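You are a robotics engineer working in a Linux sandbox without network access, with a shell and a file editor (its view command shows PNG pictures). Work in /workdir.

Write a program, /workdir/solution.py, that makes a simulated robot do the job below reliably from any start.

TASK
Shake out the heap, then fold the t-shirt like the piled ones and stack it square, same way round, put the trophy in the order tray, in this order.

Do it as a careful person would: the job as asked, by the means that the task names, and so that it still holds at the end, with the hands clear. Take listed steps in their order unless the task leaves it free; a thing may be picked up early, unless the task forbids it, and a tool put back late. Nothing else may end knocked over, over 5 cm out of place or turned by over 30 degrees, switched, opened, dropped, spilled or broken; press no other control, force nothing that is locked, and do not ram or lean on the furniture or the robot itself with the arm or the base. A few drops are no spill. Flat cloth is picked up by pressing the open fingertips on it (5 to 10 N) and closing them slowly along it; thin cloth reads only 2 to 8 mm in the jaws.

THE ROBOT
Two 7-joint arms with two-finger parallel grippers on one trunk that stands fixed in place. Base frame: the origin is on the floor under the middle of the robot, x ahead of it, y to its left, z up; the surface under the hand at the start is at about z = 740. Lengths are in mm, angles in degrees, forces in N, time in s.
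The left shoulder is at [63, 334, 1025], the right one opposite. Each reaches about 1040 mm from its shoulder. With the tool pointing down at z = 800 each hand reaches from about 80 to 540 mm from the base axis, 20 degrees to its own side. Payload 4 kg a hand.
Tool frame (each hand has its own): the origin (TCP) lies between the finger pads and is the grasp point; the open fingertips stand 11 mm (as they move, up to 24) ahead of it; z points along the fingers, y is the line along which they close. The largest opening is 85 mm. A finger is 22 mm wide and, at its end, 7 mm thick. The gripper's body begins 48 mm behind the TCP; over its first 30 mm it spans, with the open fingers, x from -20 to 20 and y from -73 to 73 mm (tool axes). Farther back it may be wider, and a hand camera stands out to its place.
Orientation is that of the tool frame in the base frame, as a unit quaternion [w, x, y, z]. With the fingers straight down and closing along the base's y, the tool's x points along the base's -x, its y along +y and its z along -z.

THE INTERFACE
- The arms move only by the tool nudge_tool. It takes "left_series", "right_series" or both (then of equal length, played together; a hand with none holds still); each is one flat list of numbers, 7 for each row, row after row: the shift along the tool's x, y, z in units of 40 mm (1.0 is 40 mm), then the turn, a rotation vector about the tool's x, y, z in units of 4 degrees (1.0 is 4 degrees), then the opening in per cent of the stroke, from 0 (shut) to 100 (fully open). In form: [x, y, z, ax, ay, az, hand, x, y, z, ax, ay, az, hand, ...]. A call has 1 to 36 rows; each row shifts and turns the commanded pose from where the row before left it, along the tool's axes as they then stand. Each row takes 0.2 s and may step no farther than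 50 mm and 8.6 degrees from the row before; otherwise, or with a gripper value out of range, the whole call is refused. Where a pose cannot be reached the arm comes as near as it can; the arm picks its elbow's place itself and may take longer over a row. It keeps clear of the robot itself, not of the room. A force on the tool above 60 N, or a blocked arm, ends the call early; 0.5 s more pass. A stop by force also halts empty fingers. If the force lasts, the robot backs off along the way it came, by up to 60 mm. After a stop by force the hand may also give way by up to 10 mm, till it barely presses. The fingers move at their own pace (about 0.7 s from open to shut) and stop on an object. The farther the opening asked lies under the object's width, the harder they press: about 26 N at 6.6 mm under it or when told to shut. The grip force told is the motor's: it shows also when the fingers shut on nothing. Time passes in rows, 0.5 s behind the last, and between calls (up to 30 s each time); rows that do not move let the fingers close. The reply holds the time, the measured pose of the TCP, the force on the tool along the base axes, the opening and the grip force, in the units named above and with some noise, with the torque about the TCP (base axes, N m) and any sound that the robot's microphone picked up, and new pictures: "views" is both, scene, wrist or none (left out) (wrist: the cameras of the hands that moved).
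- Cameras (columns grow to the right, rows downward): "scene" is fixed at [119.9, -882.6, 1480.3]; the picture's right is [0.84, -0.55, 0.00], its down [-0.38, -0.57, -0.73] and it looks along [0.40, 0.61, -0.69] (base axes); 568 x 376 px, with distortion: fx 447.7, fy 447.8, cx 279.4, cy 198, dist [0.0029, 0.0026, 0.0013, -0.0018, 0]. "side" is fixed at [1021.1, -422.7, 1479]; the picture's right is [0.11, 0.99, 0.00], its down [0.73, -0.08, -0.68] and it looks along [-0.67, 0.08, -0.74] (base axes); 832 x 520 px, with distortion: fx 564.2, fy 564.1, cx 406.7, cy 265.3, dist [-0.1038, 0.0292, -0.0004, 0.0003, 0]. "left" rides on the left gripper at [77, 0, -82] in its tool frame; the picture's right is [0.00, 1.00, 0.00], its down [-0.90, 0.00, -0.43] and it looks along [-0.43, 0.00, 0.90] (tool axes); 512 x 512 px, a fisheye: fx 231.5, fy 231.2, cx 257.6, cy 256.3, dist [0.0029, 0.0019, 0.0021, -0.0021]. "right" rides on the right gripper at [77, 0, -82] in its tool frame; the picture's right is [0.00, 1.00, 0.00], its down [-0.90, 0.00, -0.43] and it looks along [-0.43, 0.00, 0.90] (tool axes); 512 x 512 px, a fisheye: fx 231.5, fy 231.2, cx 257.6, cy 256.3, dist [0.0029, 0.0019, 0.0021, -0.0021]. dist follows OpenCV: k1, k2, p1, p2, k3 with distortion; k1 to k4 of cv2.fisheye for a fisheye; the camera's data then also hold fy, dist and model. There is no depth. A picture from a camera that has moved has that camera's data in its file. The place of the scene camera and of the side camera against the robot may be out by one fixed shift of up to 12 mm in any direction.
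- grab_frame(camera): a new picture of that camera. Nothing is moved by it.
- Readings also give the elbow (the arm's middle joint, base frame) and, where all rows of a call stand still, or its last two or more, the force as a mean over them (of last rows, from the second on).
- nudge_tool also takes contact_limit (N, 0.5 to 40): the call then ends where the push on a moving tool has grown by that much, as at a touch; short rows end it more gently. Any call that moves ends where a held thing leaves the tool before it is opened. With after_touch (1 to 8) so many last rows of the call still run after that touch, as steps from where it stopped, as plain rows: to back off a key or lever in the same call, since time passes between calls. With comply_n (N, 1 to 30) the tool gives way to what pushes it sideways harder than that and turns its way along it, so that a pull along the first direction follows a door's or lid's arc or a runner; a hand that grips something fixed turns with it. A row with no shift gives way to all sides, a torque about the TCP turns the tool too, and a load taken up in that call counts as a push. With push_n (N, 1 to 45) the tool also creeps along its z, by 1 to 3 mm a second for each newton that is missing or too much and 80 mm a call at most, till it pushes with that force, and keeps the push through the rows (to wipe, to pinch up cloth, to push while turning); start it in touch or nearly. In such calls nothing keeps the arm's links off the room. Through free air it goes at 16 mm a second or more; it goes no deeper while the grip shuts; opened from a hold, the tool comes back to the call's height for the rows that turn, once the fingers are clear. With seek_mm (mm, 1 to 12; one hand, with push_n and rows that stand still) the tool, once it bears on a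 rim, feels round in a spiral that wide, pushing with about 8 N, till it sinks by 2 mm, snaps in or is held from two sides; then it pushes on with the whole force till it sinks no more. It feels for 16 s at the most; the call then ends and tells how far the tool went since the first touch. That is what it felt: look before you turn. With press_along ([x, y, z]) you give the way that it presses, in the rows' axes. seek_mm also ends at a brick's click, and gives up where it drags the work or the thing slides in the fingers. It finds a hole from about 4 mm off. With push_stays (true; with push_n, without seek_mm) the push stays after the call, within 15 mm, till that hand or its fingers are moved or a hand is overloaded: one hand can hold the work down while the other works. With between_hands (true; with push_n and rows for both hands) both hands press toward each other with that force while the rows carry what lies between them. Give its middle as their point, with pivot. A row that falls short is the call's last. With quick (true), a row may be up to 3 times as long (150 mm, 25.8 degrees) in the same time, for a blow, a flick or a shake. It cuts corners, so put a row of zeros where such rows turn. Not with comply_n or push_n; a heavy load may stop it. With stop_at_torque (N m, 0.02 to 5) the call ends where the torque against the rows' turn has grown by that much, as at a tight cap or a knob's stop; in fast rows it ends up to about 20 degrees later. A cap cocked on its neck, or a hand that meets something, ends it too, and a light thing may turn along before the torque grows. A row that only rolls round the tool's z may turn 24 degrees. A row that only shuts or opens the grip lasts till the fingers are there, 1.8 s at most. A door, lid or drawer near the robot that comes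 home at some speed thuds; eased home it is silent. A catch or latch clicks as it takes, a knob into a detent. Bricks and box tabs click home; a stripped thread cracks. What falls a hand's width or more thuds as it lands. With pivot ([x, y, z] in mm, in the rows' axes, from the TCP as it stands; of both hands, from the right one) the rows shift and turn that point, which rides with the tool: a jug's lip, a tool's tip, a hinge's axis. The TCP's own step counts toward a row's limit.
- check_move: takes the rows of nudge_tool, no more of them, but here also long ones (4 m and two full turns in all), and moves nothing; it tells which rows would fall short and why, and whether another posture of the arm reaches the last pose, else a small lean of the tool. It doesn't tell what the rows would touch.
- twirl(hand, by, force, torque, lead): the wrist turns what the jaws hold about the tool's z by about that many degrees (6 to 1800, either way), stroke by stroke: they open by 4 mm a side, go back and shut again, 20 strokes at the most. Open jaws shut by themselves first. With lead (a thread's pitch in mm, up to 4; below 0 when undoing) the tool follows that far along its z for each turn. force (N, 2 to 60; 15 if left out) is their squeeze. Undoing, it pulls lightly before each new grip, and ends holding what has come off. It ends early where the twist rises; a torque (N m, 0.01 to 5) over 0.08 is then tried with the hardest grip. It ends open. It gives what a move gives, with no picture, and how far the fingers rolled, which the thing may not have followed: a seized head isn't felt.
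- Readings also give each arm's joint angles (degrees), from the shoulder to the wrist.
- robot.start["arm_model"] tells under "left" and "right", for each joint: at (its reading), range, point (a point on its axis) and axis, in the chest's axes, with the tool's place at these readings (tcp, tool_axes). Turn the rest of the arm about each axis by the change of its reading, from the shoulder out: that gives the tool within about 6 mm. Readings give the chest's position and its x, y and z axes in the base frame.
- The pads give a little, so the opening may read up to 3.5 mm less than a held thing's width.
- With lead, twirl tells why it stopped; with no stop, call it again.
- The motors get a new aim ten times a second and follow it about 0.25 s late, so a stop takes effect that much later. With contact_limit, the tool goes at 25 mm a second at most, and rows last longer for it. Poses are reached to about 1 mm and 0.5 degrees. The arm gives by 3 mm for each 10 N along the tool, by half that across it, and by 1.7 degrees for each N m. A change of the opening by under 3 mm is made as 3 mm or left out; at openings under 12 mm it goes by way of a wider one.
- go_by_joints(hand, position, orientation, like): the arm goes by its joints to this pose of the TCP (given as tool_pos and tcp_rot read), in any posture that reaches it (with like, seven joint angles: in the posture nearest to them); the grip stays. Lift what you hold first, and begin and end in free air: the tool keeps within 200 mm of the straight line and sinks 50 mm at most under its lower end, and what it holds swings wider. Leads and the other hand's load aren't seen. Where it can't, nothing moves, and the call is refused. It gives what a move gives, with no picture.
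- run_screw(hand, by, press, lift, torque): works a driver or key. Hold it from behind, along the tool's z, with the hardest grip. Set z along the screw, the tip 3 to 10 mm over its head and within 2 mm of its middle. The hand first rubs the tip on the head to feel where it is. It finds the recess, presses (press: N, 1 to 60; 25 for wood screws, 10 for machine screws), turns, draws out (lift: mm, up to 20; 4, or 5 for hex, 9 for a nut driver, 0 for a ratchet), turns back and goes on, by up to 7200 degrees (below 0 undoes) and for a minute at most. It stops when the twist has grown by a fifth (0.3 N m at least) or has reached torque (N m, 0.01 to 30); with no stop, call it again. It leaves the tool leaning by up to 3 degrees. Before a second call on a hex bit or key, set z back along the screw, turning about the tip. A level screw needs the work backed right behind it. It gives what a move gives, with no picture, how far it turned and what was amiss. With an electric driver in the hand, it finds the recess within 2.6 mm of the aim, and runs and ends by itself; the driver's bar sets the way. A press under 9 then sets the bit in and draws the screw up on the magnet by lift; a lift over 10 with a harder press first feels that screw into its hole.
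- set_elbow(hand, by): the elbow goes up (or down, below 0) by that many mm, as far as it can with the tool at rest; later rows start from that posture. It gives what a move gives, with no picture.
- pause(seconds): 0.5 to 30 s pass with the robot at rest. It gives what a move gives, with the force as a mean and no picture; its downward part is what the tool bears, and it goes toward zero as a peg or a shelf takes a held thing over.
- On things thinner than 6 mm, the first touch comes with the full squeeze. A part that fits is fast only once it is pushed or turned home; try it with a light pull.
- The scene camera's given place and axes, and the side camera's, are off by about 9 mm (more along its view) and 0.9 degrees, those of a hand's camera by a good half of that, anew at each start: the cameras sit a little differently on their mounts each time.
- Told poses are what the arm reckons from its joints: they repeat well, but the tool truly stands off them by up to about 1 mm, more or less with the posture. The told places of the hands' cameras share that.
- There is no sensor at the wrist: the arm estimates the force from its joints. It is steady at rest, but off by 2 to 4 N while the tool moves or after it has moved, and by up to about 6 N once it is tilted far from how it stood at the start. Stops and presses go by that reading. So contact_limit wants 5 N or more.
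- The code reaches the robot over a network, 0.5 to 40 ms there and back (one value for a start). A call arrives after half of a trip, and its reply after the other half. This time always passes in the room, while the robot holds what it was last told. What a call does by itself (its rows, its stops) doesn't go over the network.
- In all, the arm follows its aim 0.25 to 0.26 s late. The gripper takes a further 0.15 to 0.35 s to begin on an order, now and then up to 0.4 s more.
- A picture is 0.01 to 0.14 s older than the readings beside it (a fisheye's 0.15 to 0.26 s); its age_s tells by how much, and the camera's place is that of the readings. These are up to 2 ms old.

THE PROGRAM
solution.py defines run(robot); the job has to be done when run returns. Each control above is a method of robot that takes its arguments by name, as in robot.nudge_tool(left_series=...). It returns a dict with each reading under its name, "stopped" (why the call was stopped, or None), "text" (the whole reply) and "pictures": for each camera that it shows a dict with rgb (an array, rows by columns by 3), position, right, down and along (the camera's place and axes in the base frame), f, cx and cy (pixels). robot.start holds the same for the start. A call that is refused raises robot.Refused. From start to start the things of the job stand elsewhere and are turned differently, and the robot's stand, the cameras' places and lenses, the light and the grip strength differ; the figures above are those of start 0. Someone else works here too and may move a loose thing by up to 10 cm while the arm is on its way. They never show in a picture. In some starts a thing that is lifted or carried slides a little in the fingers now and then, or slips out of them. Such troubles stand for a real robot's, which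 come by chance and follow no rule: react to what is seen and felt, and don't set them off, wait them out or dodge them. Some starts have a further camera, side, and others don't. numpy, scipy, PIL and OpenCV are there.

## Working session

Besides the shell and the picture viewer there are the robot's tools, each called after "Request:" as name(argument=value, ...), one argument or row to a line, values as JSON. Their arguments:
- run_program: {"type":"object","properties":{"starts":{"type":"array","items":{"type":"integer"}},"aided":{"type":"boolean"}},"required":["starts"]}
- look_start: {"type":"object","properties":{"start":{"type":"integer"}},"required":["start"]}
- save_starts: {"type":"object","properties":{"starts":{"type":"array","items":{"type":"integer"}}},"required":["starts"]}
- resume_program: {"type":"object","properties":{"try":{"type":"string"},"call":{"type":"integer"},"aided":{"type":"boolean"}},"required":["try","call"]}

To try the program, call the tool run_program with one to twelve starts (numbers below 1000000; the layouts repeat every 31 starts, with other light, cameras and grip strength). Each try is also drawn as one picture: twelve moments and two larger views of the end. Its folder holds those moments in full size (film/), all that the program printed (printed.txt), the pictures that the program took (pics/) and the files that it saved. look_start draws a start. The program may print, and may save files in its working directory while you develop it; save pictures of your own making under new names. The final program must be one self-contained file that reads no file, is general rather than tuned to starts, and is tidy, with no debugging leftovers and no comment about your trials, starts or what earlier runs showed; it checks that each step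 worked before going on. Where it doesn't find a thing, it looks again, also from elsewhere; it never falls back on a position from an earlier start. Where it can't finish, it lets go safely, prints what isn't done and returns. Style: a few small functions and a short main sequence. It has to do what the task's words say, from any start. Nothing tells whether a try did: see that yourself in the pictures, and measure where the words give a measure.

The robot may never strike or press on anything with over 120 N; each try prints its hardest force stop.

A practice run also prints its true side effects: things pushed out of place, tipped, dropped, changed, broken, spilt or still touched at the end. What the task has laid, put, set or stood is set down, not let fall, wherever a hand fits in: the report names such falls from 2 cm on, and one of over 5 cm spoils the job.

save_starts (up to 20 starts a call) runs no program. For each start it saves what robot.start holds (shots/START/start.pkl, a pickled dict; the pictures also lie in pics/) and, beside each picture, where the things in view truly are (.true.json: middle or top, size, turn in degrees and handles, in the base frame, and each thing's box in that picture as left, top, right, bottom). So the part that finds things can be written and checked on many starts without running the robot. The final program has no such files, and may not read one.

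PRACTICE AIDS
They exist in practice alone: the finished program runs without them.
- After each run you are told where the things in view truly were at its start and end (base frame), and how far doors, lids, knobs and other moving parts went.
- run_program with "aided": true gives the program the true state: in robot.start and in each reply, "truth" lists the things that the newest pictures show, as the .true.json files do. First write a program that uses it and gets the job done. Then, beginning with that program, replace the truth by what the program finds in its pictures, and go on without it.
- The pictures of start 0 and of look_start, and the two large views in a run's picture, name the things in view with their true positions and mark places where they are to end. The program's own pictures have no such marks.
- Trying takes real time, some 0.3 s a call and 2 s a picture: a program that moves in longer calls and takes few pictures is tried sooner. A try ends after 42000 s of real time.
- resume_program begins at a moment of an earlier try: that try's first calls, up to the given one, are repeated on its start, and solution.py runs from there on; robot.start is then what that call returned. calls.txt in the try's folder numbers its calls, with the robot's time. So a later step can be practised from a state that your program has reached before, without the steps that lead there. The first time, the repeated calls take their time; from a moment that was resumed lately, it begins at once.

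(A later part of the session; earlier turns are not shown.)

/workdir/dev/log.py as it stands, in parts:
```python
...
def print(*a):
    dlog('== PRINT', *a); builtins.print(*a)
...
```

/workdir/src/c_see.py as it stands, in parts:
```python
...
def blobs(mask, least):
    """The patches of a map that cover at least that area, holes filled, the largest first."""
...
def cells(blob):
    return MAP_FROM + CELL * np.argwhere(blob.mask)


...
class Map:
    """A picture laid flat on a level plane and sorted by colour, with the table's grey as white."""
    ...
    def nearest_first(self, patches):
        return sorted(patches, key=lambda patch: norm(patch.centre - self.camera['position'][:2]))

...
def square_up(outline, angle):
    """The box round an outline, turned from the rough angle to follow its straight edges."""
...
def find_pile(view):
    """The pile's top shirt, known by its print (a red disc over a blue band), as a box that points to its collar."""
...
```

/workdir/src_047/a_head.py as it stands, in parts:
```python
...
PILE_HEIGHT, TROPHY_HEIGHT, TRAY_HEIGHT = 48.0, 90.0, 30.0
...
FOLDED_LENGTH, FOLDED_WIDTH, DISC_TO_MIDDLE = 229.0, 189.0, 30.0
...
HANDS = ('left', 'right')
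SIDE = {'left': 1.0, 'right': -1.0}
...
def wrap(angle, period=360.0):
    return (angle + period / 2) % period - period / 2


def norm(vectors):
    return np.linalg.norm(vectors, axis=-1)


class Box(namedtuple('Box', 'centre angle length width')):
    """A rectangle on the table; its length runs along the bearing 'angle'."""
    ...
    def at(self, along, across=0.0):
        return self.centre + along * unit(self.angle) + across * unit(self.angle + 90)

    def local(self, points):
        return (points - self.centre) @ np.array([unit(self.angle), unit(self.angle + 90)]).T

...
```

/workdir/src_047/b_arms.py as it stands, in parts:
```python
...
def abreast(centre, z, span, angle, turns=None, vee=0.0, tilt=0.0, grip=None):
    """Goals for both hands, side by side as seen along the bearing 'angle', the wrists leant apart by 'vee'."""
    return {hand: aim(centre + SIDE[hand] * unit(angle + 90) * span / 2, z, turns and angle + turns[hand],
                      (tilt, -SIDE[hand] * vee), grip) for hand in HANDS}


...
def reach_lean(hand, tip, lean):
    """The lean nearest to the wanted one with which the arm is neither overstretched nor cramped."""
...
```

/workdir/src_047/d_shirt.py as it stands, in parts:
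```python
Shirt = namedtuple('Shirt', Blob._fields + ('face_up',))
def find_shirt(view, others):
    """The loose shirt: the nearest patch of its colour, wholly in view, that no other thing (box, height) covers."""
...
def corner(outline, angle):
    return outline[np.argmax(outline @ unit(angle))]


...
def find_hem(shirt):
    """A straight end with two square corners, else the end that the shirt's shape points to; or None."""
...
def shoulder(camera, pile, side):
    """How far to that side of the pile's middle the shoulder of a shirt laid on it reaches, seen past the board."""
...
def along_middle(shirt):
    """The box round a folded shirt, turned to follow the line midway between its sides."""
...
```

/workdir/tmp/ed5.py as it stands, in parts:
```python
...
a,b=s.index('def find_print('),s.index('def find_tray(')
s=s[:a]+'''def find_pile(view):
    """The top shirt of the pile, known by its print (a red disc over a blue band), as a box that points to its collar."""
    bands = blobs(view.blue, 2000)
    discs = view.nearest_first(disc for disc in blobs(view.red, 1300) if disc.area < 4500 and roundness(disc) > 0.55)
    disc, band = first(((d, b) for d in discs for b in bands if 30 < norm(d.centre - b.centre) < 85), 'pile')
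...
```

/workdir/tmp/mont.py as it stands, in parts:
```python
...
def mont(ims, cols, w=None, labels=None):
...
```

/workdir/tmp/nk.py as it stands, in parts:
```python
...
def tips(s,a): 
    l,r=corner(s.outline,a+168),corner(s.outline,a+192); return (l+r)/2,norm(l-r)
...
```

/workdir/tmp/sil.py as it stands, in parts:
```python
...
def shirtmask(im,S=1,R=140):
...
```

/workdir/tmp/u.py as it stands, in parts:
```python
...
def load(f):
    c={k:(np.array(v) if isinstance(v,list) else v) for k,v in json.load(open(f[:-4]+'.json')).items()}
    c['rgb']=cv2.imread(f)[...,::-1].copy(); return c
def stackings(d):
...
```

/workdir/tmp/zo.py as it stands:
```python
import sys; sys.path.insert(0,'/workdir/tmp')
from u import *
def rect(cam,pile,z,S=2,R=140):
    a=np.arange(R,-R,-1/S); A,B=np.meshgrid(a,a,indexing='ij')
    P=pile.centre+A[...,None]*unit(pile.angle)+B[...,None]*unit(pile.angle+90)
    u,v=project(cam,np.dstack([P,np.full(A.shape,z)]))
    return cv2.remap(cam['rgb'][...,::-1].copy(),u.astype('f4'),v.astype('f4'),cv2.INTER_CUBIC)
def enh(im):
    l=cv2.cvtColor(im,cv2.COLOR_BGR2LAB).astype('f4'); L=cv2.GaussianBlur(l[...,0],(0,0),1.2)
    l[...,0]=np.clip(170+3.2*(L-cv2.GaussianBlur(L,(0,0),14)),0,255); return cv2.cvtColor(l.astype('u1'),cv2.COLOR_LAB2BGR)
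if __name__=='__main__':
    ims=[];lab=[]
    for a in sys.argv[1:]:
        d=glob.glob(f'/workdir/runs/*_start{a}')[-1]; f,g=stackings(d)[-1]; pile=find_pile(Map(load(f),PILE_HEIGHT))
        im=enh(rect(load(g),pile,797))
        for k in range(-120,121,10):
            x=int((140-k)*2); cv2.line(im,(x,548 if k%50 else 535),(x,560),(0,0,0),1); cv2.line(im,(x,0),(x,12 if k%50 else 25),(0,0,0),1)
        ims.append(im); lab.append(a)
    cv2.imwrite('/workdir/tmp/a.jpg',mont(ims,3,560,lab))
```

View /workdir/tmp/a.jpg

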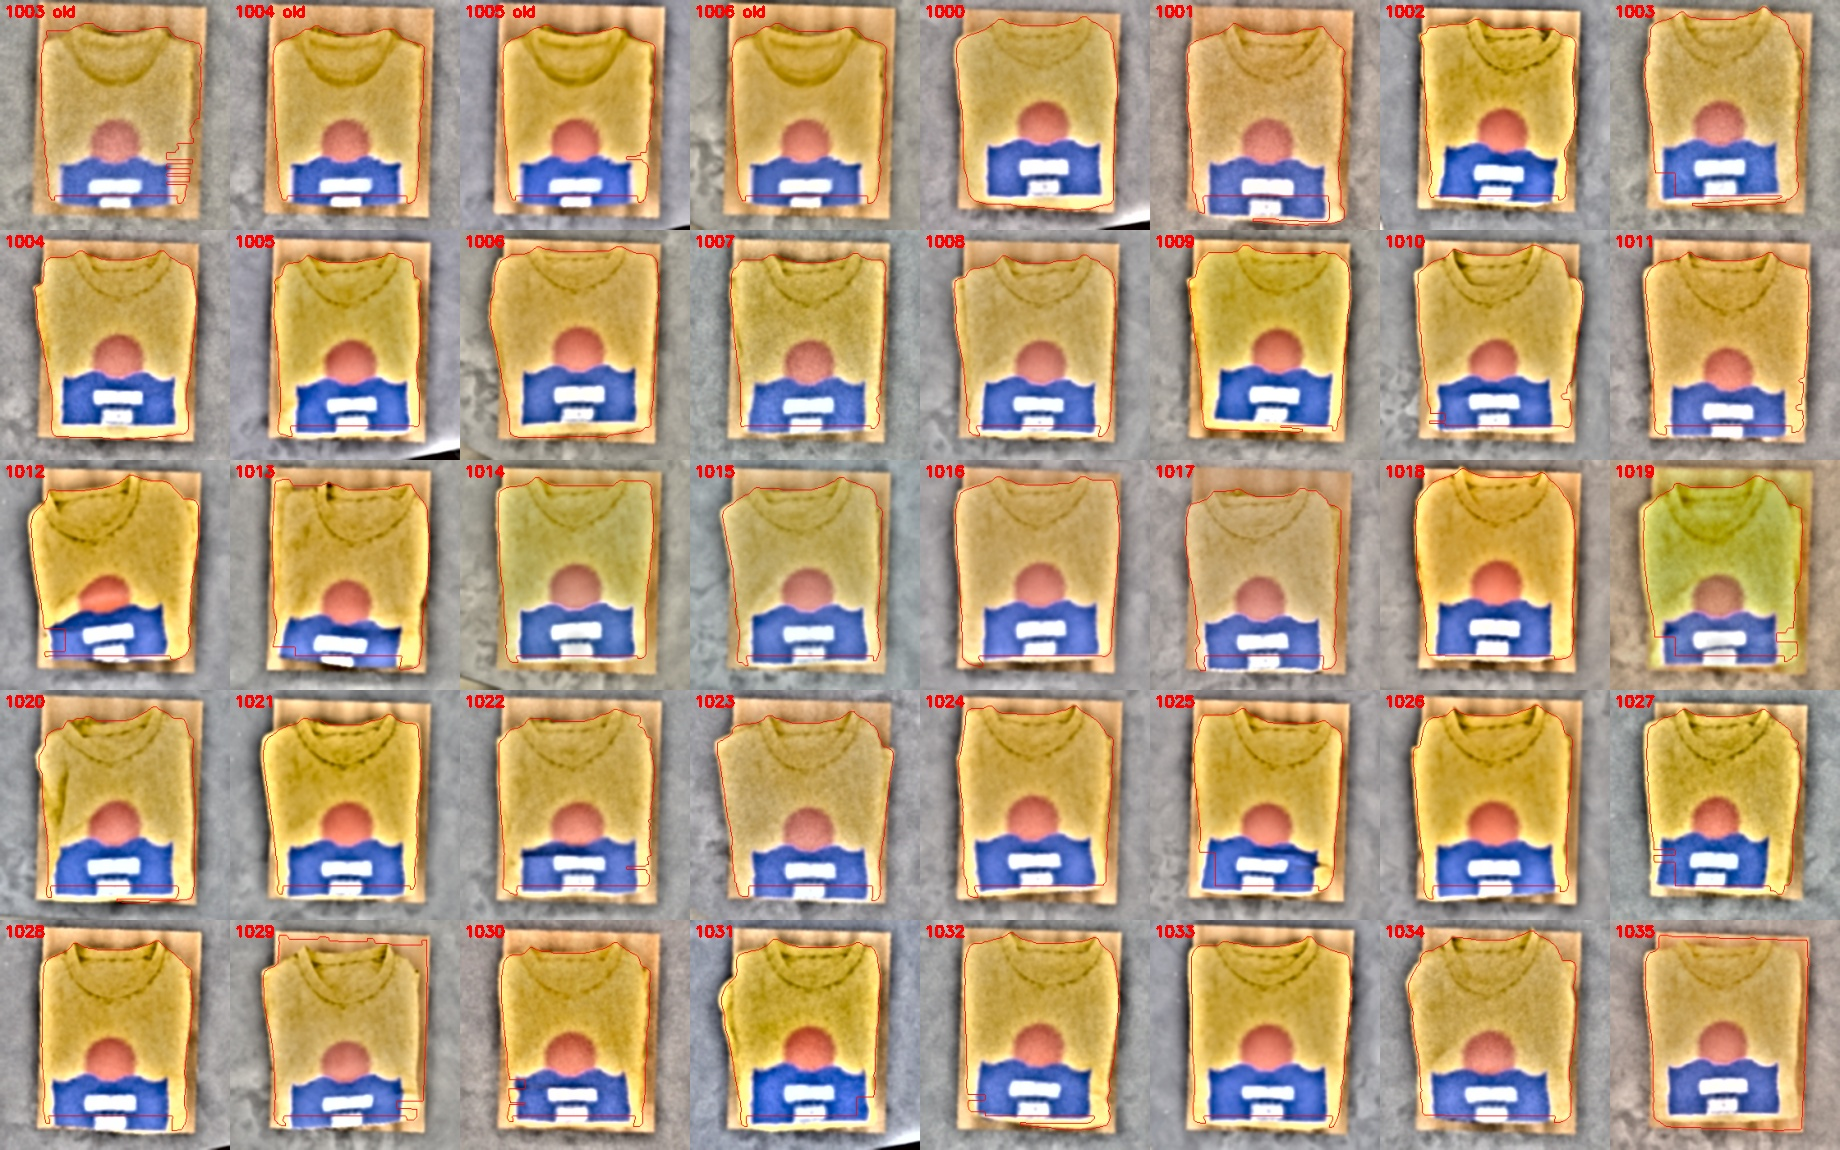

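```bash
cd /workdir && python3 - <<'E'
import sys; sys.path.insert(0,'/workdir/tmp')
from zo import *
ims=[];lab=[]
for a in (1012,1013,1023,1031):
    d=glob.glob(f'/workdir/runs/*_start{a}')[-1]
    fs=sorted(glob.glob(d+'/pics/*_left.png')+glob.glob(d+'/pics/*_right.png'),key=lambda f:int(f.split('/')[-1].split('_')[0])); got=[]
    for i,f in enumerate(fs):
        n=int(f.split('/')[-1].split('_')[0]); c=load(f)
        if n>60 and 1150<c['position'][2]<1170:
            if got and n-got[-1][1]<=4: got.pop()
            got.append((i,n,c))
    for i,n,c in got[-4:]:
        v=Map(c,8.); b=v.nearest_first(blobs(v.coloured,16000))[0]; R=250 if b.area>50000 else 140
        ims.append(enh(cv2.resize(rect(c,Box(b.centre,0,0,0),752,2,R),(560,560)))); lab.append(f'{a} {n}')
    f,g=stackings(d)[-1]; ims.append(enh(rect(load(g),find_pile(Map(load(f),PILE_HEIGHT)),797))); lab.append('pile')
cv2.imwrite('/workdir/tmp/a.jpg',mont(ims,5,380,lab))
E
```

```text
(no output)
```

View /workdir/tmp/a.jpg

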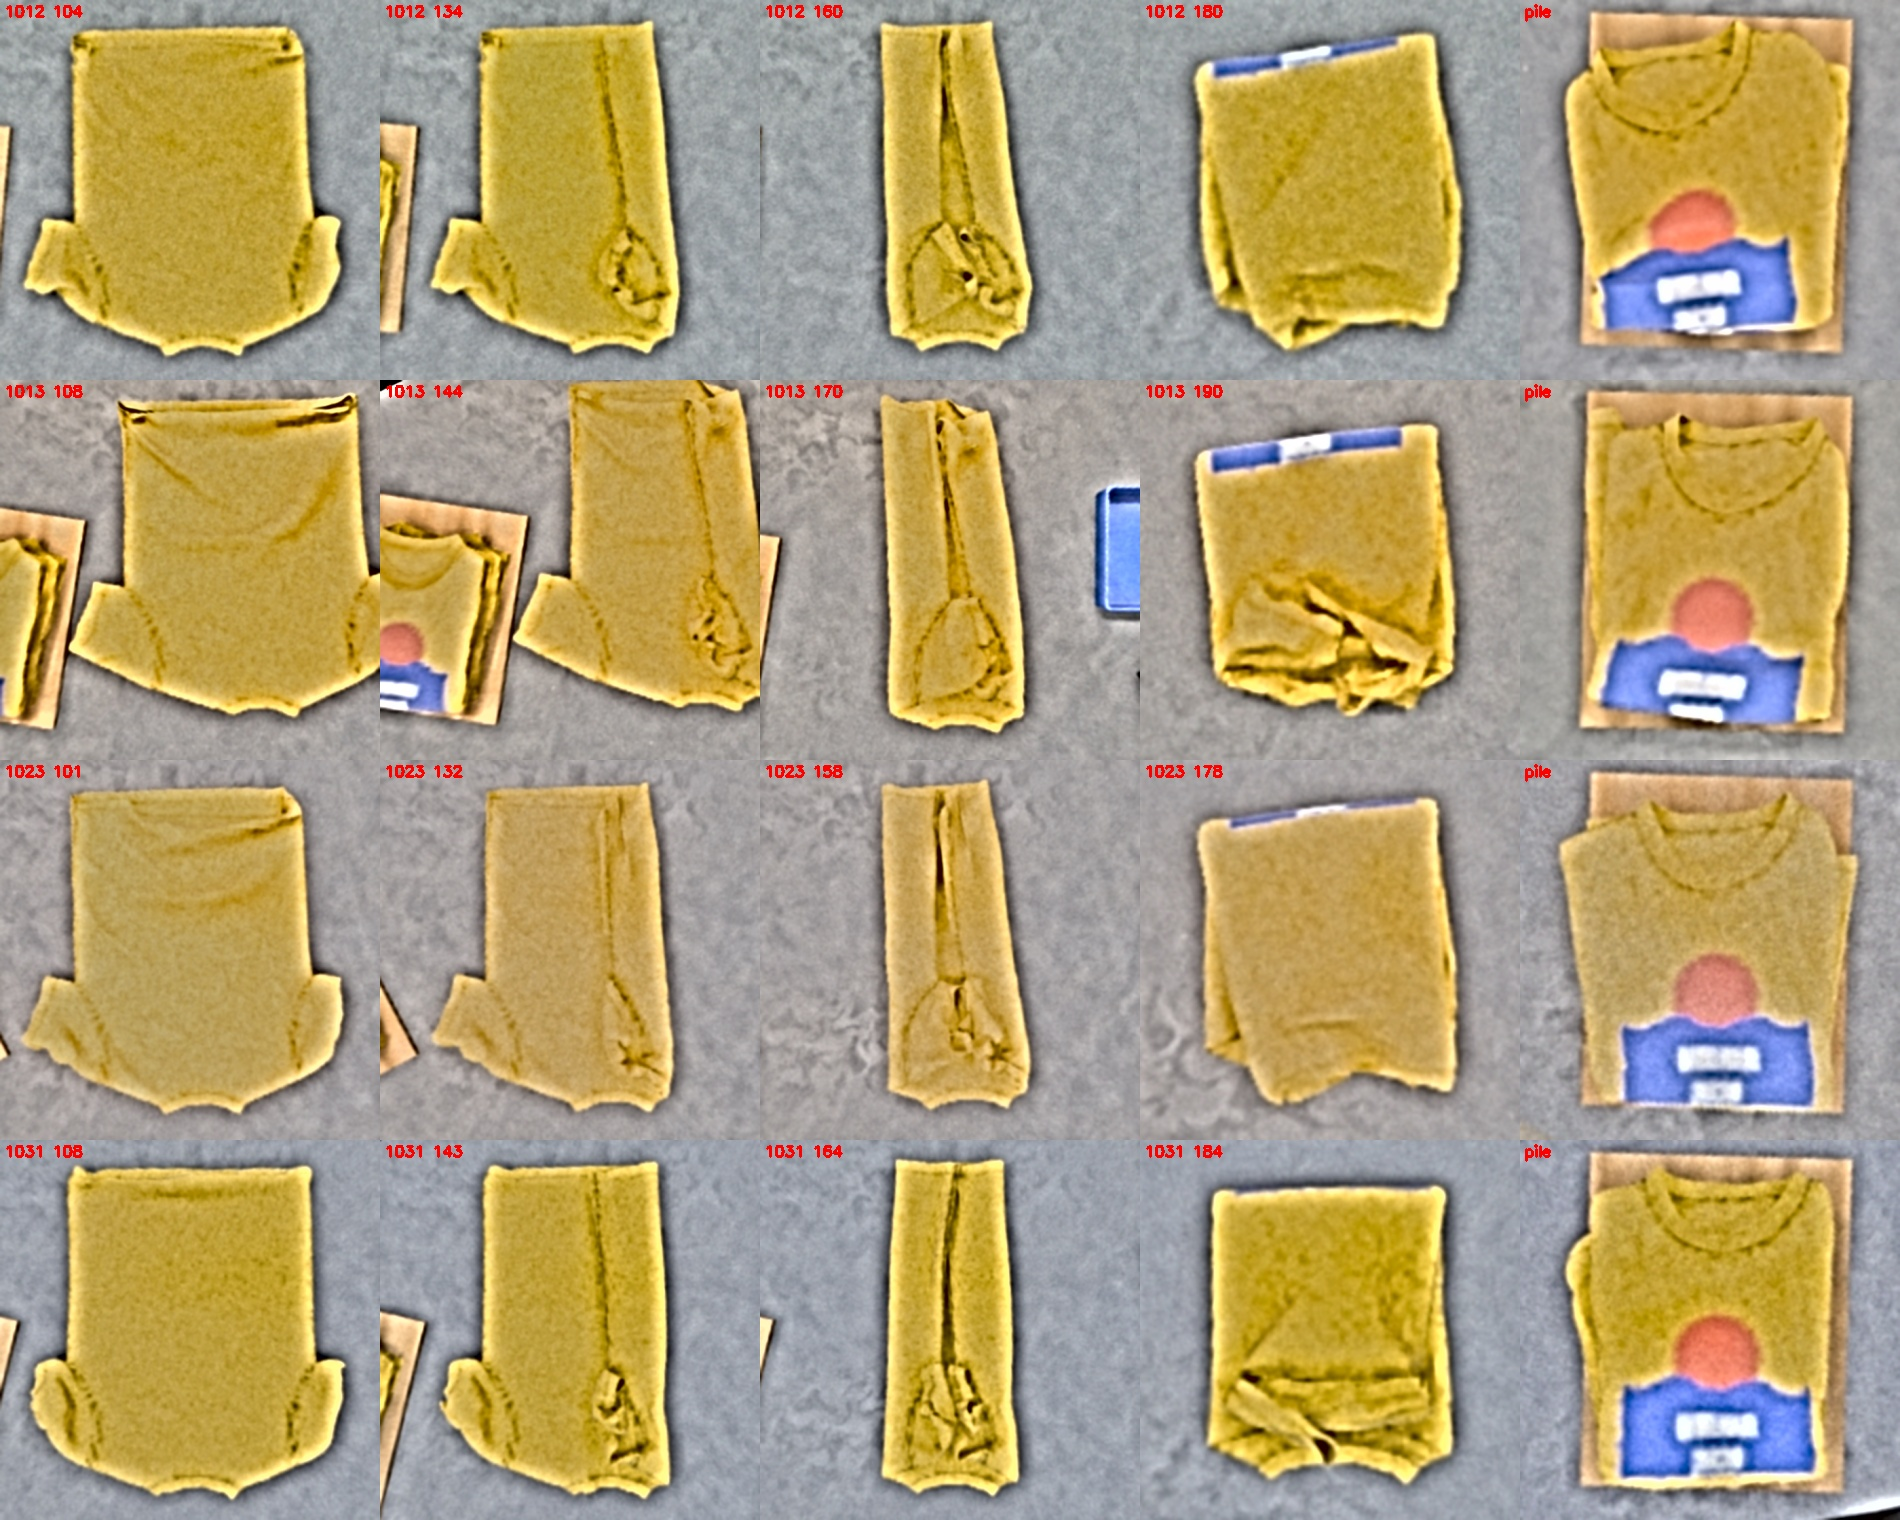

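```bash
cd /workdir && cat > tmp/shear.py <<'E'
import sys; sys.path.insert(0,'/workdir/tmp')
from zo import *
from sil import shirtmask
from multiprocessing import Pool
def one(d):
    fs=sorted(glob.glob(d+'/pics/*_left.png')+glob.glob(d+'/pics/*_right.png'),key=lambda f:int(f.split('/')[-1].split('_')[0])); cams=[(int(f.split('/')[-1].split('_')[0]),load(f)) for f in fs]
    out=[]
    for f,g in stackings(d):
        N=int(g.split('/')[-1].split('_')[0]); flat=strip=pack=None
        for n,c in cams[::-1]:
            if n<N and n>60 and 1150<c['position'][2]<1170:
                v=Map(c,6.); b=v.nearest_first(blobs(v.coloured,16000))
                if not b: continue
                s=Shirt(*b[0],False); box=along_middle(s)
                if pack is None and box.length<260: pack=s; continue
                if strip is None and box.length>380 and box.width<215: strip=s; continue
                if strip is not None and s.area>125000:
                    pile=find_pile(Map(load(f),PILE_HEIGHT)); board=Box(pile.at(7,-3),pile.angle,FOLDED_LENGTH+58,FOLDED_WIDTH+36)
                    try: s=find_shirt(v,[(board,8.),(pile,58)])
                    except Trouble: continue
                    if s.area>125000: flat=s; break
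        hem=find_hem(flat); tips=np.array([corner(flat.outline,w) for w in (168,192)])
        unf=flat.outline[-(flat.outline[:,1]-flat.centre[1])>0]; unl=flat.outline[(flat.outline[:,1]-flat.centre[1])>0]
        sb=along_middle(strip); pb=along_middle(pack)
        al,ac=pb.local(cells(pack)).T; lo,hi=np.percentile(ac[al>pb.length/2-40],(0,100)); r=[al[np.abs(ac-p)<9].max() for p in (lo+21,hi-21)]
        pile=find_pile(Map(load(f),PILE_HEIGHT)); top=find_pile(Map(load(g),PILE_HEIGHT+30))
        low=[(n,c) for n,c in cams if N-16<n<N and c['position'][2]<1000][-2:]
        sh=[SIDE[h]*shoulder(c,pile,SIDE[h]) for h,(n,c) in zip(HANDS,low)]
        m,_=shirtmask(rect(load(g),pile,799,1)); rows=range(45,232); L=np.array([140-np.flatnonzero(m[r]).min() if m[r].any() else 0 for r in rows]); R=np.array([np.flatnonzero(m[r]).max()-140 if m[r].any() else 0 for r in rows])
        out.append(f'{d[-4:]} hemang {hem.angle:5.1f} neck-hem {tips[:,1].mean()-hem.centre[1]:4.0f} sides {square_up(unl,0.).angle:4.1f} {square_up(unf,0.).angle:4.1f} strip {sb.angle:4.1f} w{sb.width:4.0f} pack {pb.angle:4.1f} l{pb.length:4.0f} slant {r[0]-r[1]:3.0f} pile {pile.angle:4.0f} sh {np.array(sh)} relay {int(N-low[-1][0]>8)} | chest {pile.local(top.at(40))-[47,0]} a {wrap(top.angle-pile.angle):4.1f} out {L.max()-np.median(L):3.0f} {R.max()-np.median(R):3.0f} w {L.max()+R.max()}')
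    return '\n'.join(out)
if __name__=='__main__':
    ds=sum((sorted(glob.glob(f'/workdir/runs/{r}_start*')) for r in sys.argv[1:]),[])
    for s in Pool(4).map(one,ds): print(s)
E
python3 tmp/shear.py 043 047 048
```

```text
1000 hemang   1.8 neck-hem  -12 sides  0.7  1.8 strip  3.6 w 180 pack  4.8 l 230 slant  -4 pile  -12 sh [  72. -113.] relay 1 | chest [  5. -29.] a -8.5 out   3   7 w 192
1000 hemang  -0.4 neck-hem   -7 sides -1.1  1.9 strip  1.5 w 187 pack  3.8 l 230 slant   4 pile  -11 sh [ nan -97.] relay 1 | chest [14. -9.] a  0.4 out   7   4 w 196
1001 hemang   4.1 neck-hem  -21 sides  1.5  2.5 strip  3.9 w 185 pack  3.9 l 224 slant  16 pile  -18 sh [86. nan] relay 1 | chest [-7. -7.] a -2.6 out   3   4 w 193
1002 hemang   1.4 neck-hem   -7 sides -0.0  0.9 strip  0.4 w 188 pack  0.8 l 219 slant  -6 pile  -21 sh [  93. -101.] relay 1 | chest [  5. -14.] a -4.7 out   7   3 w 189
1003 hemang   1.1 neck-hem  -19 sides  0.2  0.6 strip  2.8 w 183 pack  3.4 l 221 slant   3 pile   -4 sh [ 89. -88.] relay 1 | chest [14. 10.] a  2.7 out   6   6 w 193
1004 hemang   1.5 neck-hem  -10 sides -1.3  1.3 strip  1.9 w 181 pack  1.2 l 223 slant  -0 pile    4 sh [  78. -103.] relay 1 | chest [11. -5.] a -1.1 out  11   5 w 197
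1005 hemang   2.2 neck-hem  -12 sides -0.2  1.0 strip  2.3 w 174 pack  5.5 l 217 slant -11 pile  -13 sh [ 79. -92.] relay 1 | chest [ 3. -5.] a  1.3 out   5   2 w 179
1006 hemang   3.5 neck-hem   -2 sides  0.3  0.8 strip  2.7 w 184 pack  3.7 l 224 slant   1 pile   29 sh [  84. -110.] relay 1 | chest [19. -2.] a  1.1 out   8   3 w 205
1007 hemang   3.0 neck-hem  -31 sides  1.5  3.9 strip  4.1 w 176 pack  6.4 l 227 slant  -4 pile   -0 sh [ 92. -98.] relay 1 | chest [ 4. -2.] a  1.7 out   6   3 w 189
1008 hemang  -0.7 neck-hem   -2 sides -1.5  0.7 strip -0.5 w 186 pack  1.8 l 220 slant  -1 pile   -5 sh [ 89. -93.] relay 1 | chest [ 4. -9.] a -1.9 out   9   3 w 197
1009 hemang   0.0 neck-hem    7 sides -2.0  0.3 strip  1.5 w 175 pack  2.8 l 214 slant   1 pile   14 sh [  93. -101.] relay 1 | chest [ 16. -18.] a -3.3 out   9   5 w 196
1010 hemang   1.9 neck-hem  -24 sides  1.2  0.9 strip  1.3 w 189 pack  0.6 l 231 slant   8 pile   17 sh [ 96. -84.] relay 1 | chest [6. 3.] a  0.7 out   5   8 w 201
1011 hemang   0.7 neck-hem  -13 sides  0.0  0.7 strip  3.9 w 202 pack  5.2 l 220 slant  -1 pile   23 sh [ 99. -95.] relay 1 | chest [-3. -1.] a  1.6 out  13   3 w 210
1011 hemang   3.3 neck-hem   -9 sides  0.5  1.6 strip  1.0 w 199 pack  0.7 l 229 slant   2 pile   23 sh [105. -98.] relay 0 | chest [-5. -6.] a -2.6 out   6   2 w 198
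1012 hemang   2.4 neck-hem  -28 sides  0.7  1.7 strip  4.7 w 196 pack  4.6 l 229 slant   7 pile   -4 sh [100. -71.] relay 1 | chest [-0. 18.] a  4.8 out   9   7 w 204
1013 hemang   2.2 neck-hem  -35 sides  0.9  0.9 strip  4.1 w 187 pack  4.9 l 212 slant   6 pile   -7 sh [ 99. -90.] relay 1 | chest [-8. -8.] a -5.0 out   1   3 w 191
1014 hemang   1.5 neck-hem   -8 sides  0.2  1.1 strip  1.8 w 171 pack  3.2 l 219 slant   2 pile   18 sh [102.  nan] relay 1 | chest [10.  1.] a  0.9 out   3   5 w 189
1015 hemang   2.2 neck-hem   -5 sides -0.1  2.8 strip  2.9 w 176 pack  1.3 l 214 slant   5 pile   17 sh [104. -74.] relay 1 | chest [ 7. -0.] a  1.9 out  14   3 w 195
1016 hemang   2.6 neck-hem  -14 sides  0.0  2.7 strip  5.0 w 189 pack  6.2 l 218 slant  -6 pile   13 sh [ 93. -99.] relay 1 | chest [12. -3.] a  2.0 out   5   3 w 199
1017 hemang   1.5 neck-hem  -15 sides  1.2  1.6 strip  1.0 w 183 pack  0.8 l 208 slant   6 pile   -9 sh [101.  nan] relay 1 | chest [-4.  5.] a -0.6 out   7   4 w 189
1018 hemang   1.5 neck-hem  -22 sides  1.1  1.9 strip  2.0 w 186 pack  4.2 l 218 slant   7 pile   13 sh [ 89. -95.] relay 1 | chest [14. -3.] a -1.2 out   3   2 w 195
1019 hemang   1.4 neck-hem  -30 sides  0.8  1.9 strip  3.3 w 184 pack  2.1 l 221 slant   3 pile    3 sh [107. -71.] relay 1 | chest [-1. 10.] a  0.9 out   4   5 w 194
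1020 hemang  -1.8 neck-hem   -2 sides -2.1 -0.2 strip  1.8 w 180 pack  4.1 l 226 slant  -3 pile    3 sh [ 83. -91.] relay 1 | chest [2. 3.] a  1.6 out   8   2 w 191
1021 hemang   2.9 neck-hem   13 sides -2.1 -0.2 strip -1.5 w 190 pack -1.0 l 218 slant   2 pile    1 sh [ 93. -95.] relay 1 | chest [ 1. -1.] a  0.3 out   9   4 w 192
1022 hemang   2.6 neck-hem  -12 sides  0.1  0.8 strip  1.9 w 172 pack  5.4 l 223 slant -16 pile   -5 sh [ 89. -82.] relay 1 | chest [ 1. -1.] a  1.3 out   3   4 w 189
1023 hemang   0.4 neck-hem  -29 sides  1.3  2.2 strip  4.9 w 191 pack  3.3 l 220 slant   7 pile   30 sh [103. -79.] relay 1 | chest [-4. -5.] a -1.3 out  12  10 w 214
1024 hemang  -1.5 neck-hem   15 sides -2.3 -0.7 strip  0.0 w 172 pack  0.7 l 222 slant  -8 pile   14 sh [ 82. -88.] relay 0 | chest [8. 4.] a  0.7 out   6   5 w 189
1025 hemang  -0.4 neck-hem  -11 sides  0.2 -1.4 strip  1.6 w 182 pack  0.5 l 219 slant  15 pile    4 sh [ 84. -82.] relay 1 | chest [ 1. -6.] a -3.2 out   5   4 w 181
1026 hemang  -2.3 neck-hem    1 sides -2.6 -1.1 strip -0.4 w 176 pack  1.6 l 222 slant  -5 pile    9 sh [ 93. -87.] relay 1 | chest [1. 3.] a  0.4 out   7   5 w 194
1027 hemang   2.7 neck-hem  -34 sides  1.6  2.2 strip  5.9 w 201 pack  1.5 l 218 slant  10 pile  -25 sh [106.  nan] relay 1 | chest [ 8. 11.] a -0.5 out   4   6 w 188
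1028 hemang   2.3 neck-hem  -29 sides  0.7  2.2 strip  4.0 w 190 pack  3.5 l 219 slant   4 pile  -12 sh [ 93. -80.] relay 1 | chest [-4.  3.] a -2.1 out   1   6 w 184
1029 hemang  -1.5 neck-hem    4 sides -1.7 -0.3 strip  0.9 w 190 pack  4.6 l 220 slant  -1 pile   12 sh [ 63. -96.] relay 1 | chest [-8.  5.] a  4.6 out  11   2 w 200
1030 hemang   2.1 neck-hem   -6 sides  0.2  2.5 strip  0.4 w 187 pack  1.6 l 224 slant   8 pile   -0 sh [ 95. -81.] relay 1 | chest [1. 5.] a -0.9 out   5   4 w 181
1031 hemang  -0.4 neck-hem   -2 sides -0.0  1.3 strip  0.2 w 184 pack  1.5 l 220 slant  -2 pile  -12 sh [ 93. -89.] relay 1 | chest [ 7. -6.] a -0.3 out  13   4 w 193
1032 hemang   1.1 neck-hem  -20 sides  1.2  0.8 strip  3.0 w 195 pack  2.4 l 224 slant  18 pile  -18 sh [103. -71.] relay 1 | chest [11. -8.] a -3.4 out   2   5 w 188
1033 hemang  -0.4 neck-hem   11 sides -2.0 -0.9 strip  0.1 w 186 pack  0.3 l 216 slant   5 pile  -20 sh [  88. -103.] relay 1 | chest [ 9. -3.] a -1.0 out   1   4 w 194
1034 hemang  -2.9 neck-hem  -22 sides -1.7  1.2 strip  1.3 w 188 pack  0.7 l 214 slant   8 pile   -4 sh [102. -76.] relay 1 | chest [2. 5.] a -1.7 out   9   4 w 205
1035 hemang   2.2 neck-hem  -20 sides  0.8  1.2 strip  2.1 w 189 pack  2.9 l 221 slant   6 pile    5 sh [  nan -101.] relay 1 | chest [14.  4.] a  0.4 out   7   3 w 198
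```

```bash
cd /workdir && cat > tmp/shear2.py <<'E'
import sys; sys.path.insert(0,'/workdir/tmp')
from zo import *
from multiprocessing import Pool
def one(d):
    fs=sorted(glob.glob(d+'/pics/*_left.png')+glob.glob(d+'/pics/*_right.png'),key=lambda f:int(f.split('/')[-1].split('_')[0])); cams=[(int(f.split('/')[-1].split('_')[0]),load(f),f[-9]) for f in fs]
    pile=find_pile(Map(load(stackings(d)[0][0]),PILE_HEIGHT)); board=Box(pile.at(7,-3),pile.angle,FOLDED_LENGTH+58,FOLDED_WIDTH+36)
    seq=[]
    for n,c,h in cams:
        if n>60 and 1150<c['position'][2]<1170:
            try: s=find_shirt(Map(c,6.),[(board,8.),(pile,58)])
            except Trouble: continue
            if seq and n-seq[-1][0]<=4: seq.pop()
            seq.append((n,s,c))
    out=[]
    for (n0,s0,c0),(n1,s1,c1) in zip(seq,seq[1:]):
        if s1.area<125000 or s1.face_up: continue
        h0,h1=find_hem(s0),find_hem(s1)
        if not(h0 and h1) or abs(h1.angle)>10: continue
        angle=wrap(h0.angle+180*s0.face_up); sp=abreast(h0.at(-12),6,h0.width-40,angle)
        le=[norm(reach_lean(h,sp[h][:3],np.zeros(2))) for h in HANDS]
        al,ac=h0.local(cells(s0)).T; dep=[al[np.abs(ac-h0.local(sp[h][:2])[1])<10].max()+12 for h in HANDS]
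        tips=np.array([corner(s1.outline,w) for w in (168,192)]); sh=tips[:,1].mean()-h1.centre[1]
        im=np.hstack([enh(cv2.resize(rect(c,Box(s.centre,0,0,0),746,1,260),(520,520))) for s,c in((s0,c0),(s1,c1))])
        for h in HANDS: q=260-(sp[h][:2]-s0.centre); cv2.circle(im,(int(q[1]),int(q[0])),5,(0,0,255) if h=='right' else (255,0,0),-1)
        out.append((round(angle/90),sh,f'{d[-4:]} {n0:3d} up {int(s0.face_up)} angle {angle:4.0f} w {h0.width:3.0f} L {sp["left"][:2]} R {sp["right"][:2]} lean {np.array(le)} depth {np.array(dep)} -> hemang {h1.angle:4.1f} shear {sh:4.0f} w {h1.width:3.0f}',im))
    return out
if __name__=='__main__':
    ds=sum((sorted(glob.glob(f'/workdir/runs/{r}_start*')) for r in sys.argv[1:]),[])
    R=sorted(sum(Pool(4).map(one,ds),[]),key=lambda r:r[:2])
    for r in R: print(r[2])
    R=sorted(R,key=lambda r:r[1]); R=R[:8]+R[-4:]
    cv2.imwrite('/workdir/tmp/a.jpg',np.vstack([np.hstack([cv2.putText(cv2.resize(r[3],(620,310)),r[2][:4]+f' {r[1]:.0f}',(5,20),0,.7,(0,0,255),2) for r in R[i:i+3]]) for i in range(0,12,3)]))
E
python3 tmp/shear2.py 043 047 048
```

```text
1027  87 up 1 angle  -90 w 302 L [664.  10.] R [402.   8.] lean [0. 0.] depth [12. 14.] -> hemang  2.7 shear  -34 w 292
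1019  87 up 1 angle  -88 w 314 L [668.  23.] R [394.  15.] lean [0. 0.] depth [15. 16.] -> hemang  1.4 shear  -30 w 318
1023  81 up 1 angle  -88 w 302 L [654. -67.] R [392. -75.] lean [2. 0.] depth [15. 14.] -> hemang  0.4 shear  -29 w 296
1028  85 up 1 angle  -89 w 312 L [668.  16.] R [396.  12.] lean [0. 0.] depth [14. 16.] -> hemang  2.3 shear  -29 w 302
1012  85 up 1 angle  -88 w 310 L [664.  11.] R [394.   1.] lean [0. 0.] depth [15. 18.] -> hemang  2.4 shear  -28 w 292
1010  85 up 1 angle  -91 w 314 L [686.  22.] R [412.  26.] lean [0. 0.] depth [14. 14.] -> hemang  1.9 shear  -24 w 308
1018  85 up 1 angle  -89 w 306 L [668.  17.] R [402.  11.] lean [0. 0.] depth [13. 16.] -> hemang  1.5 shear  -22 w 302
1034  79 up 1 angle  -88 w 310 L [670.  -9.] R [400. -17.] lean [0. 0.] depth [13. 16.] -> hemang -2.9 shear  -22 w 314
1001  85 up 1 angle  -87 w 310 L [675.  41.] R [405.  27.] lean [0. 0.] depth [14. 15.] -> hemang  4.1 shear  -21 w 307
1032  88 up 1 angle  -90 w 306 L [666.  16.] R [400.  16.] lean [0. 0.] depth [12. 16.] -> hemang  1.1 shear  -20 w 308
1003  79 up 1 angle  -87 w 316 L [675. -11.] R [399. -25.] lean [0. 0.] depth [16. 17.] -> hemang  1.1 shear  -19 w 312
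1011  84 up 1 angle  -89 w 316 L [676.  48.] R [400.  44.] lean [0. 0.] depth [12. 14.] -> hemang  0.7 shear  -13 w 332
1000 316 up 1 angle  -94 w 313 L [667.  11.] R [395.  31.] lean [0. 0.] depth [13. 13.] -> hemang  0.4 shear  -12 w 316
1020  84 up 1 angle  -89 w 316 L [680.   2.] R [404.  -4.] lean [0. 0.] depth [15. 16.] -> hemang -1.8 shear   -2 w 314
1026 110 up 1 angle  -85 w 311 L [635.  24.] R [365.   2.] lean [0. 0.] depth [13. 13.] -> hemang -2.3 shear    1 w 294
1029  88 up 1 angle  -90 w 316 L [668. -84.] R [392. -86.] lean [5. 0.] depth [14. 14.] -> hemang -1.5 shear    4 w 308
1024 293 up 1 angle   -2 w 308 L [ 395. -132.] R [ 387. -400.] lean [0. 0.] depth [18. 17.] -> hemang  3.2 shear  -34 w 319
1011 303 up 0 angle    3 w 312 L [763.  49.] R [ 775. -223.] lean [9. 3.] depth [19. 15.] -> hemang  3.3 shear   -9 w 317
1000 331 up 0 angle    0 w 316 L [754. -32.] R [ 756. -308.] lean [13.  0.] depth [14. 12.] -> hemang -0.4 shear   -7 w 316
1011 288 up 1 angle  -36 w 309 L [480.  -5.] R [ 321. -223.] lean [0. 0.] depth [14. 17.] -> hemang  2.6 shear    4 w 312
1007 118 up 0 angle   94 w 305 L [331. -57.] R [595. -37.] lean [0. 0.] depth [11. 14.] -> hemang  3.0 shear  -31 w 308
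1035 115 up 0 angle   94 w 313 L [339.  41.] R [611.  59.] lean [0. 0.] depth [16. 14.] -> hemang  2.2 shear  -20 w 318
1017  88 up 0 angle   90 w 296 L [362.   4.] R [618.   2.] lean [0. 0.] depth [14. 14.] -> hemang  1.1 shear  -15 w 312
1016  92 up 0 angle   92 w 300 L [354. -57.] R [614. -51.] lean [0. 0.] depth [18. 13.] -> hemang  2.6 shear  -14 w 308
1000  88 up 0 angle   91 w 308 L [362. -46.] R [630. -40.] lean [0. 0.] depth [14. 13.] -> hemang  1.8 shear  -12 w 318
1005  91 up 0 angle   90 w 308 L [374. -50.] R [642. -52.] lean [0. 0.] depth [14. 14.] -> hemang  2.2 shear  -12 w 314
1022  97 up 0 angle   90 w 306 L [362. -50.] R [628. -48.] lean [0. 0.] depth [16. 14.] -> hemang  2.6 shear  -12 w 314
1004 115 up 0 angle   95 w 303 L [329.  28.] R [591.  50.] lean [0. 0.] depth [13. 15.] -> hemang  1.5 shear  -10 w 300
1014  88 up 0 angle   90 w 306 L [370.   4.] R [636.   4.] lean [0. 0.] depth [16. 14.] -> hemang  1.5 shear   -8 w 310
1002  88 up 0 angle   89 w 316 L [426.  34.] R [702.  30.] lean [0. 5.] depth [16. 12.] -> hemang  1.4 shear   -7 w 322
1030  91 up 0 angle   93 w 316 L [347.   3.] R [623.  15.] lean [0. 0.] depth [17. 15.] -> hemang  2.1 shear   -6 w 320
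1024  91 up 0 angle   79 w 312 L [ 407. -102.] R [ 674. -154.] lean [0. 0.] depth [15. 13.] -> hemang -0.4 shear   -3 w 310
1006  88 up 0 angle   91 w 316 L [366.  40.] R [642.  44.] lean [0. 0.] depth [18. 14.] -> hemang  3.5 shear   -2 w 325
1008  91 up 0 angle   88 w 308 L [378. -61.] R [646. -69.] lean [0. 0.] depth [17. 15.] -> hemang -0.7 shear   -2 w 318
1031  88 up 0 angle   91 w 306 L [364. -40.] R [630. -36.] lean [0. 0.] depth [14. 12.] -> hemang -0.4 shear   -2 w 314
1009  92 up 0 angle   88 w 296 L [388.  41.] R [644.  33.] lean [0. 0.] depth [12. 14.] -> hemang  0.0 shear    7 w 308
1033  88 up 0 angle   92 w 306 L [414.   5.] R [680.  15.] lean [0. 1.] depth [16. 13.] -> hemang -0.4 shear   11 w 318
1021  91 up 0 angle   92 w 304 L [370.  -5.] R [634.   1.] lean [0. 0.] depth [22. 15.] -> hemang  2.9 shear   13 w 312
1024 359 up 0 angle   91 w 304 L [ 386. -114.] R [ 650. -110.] lean [0. 0.] depth [16. 12.] -> hemang -1.5 shear   15 w 312
```

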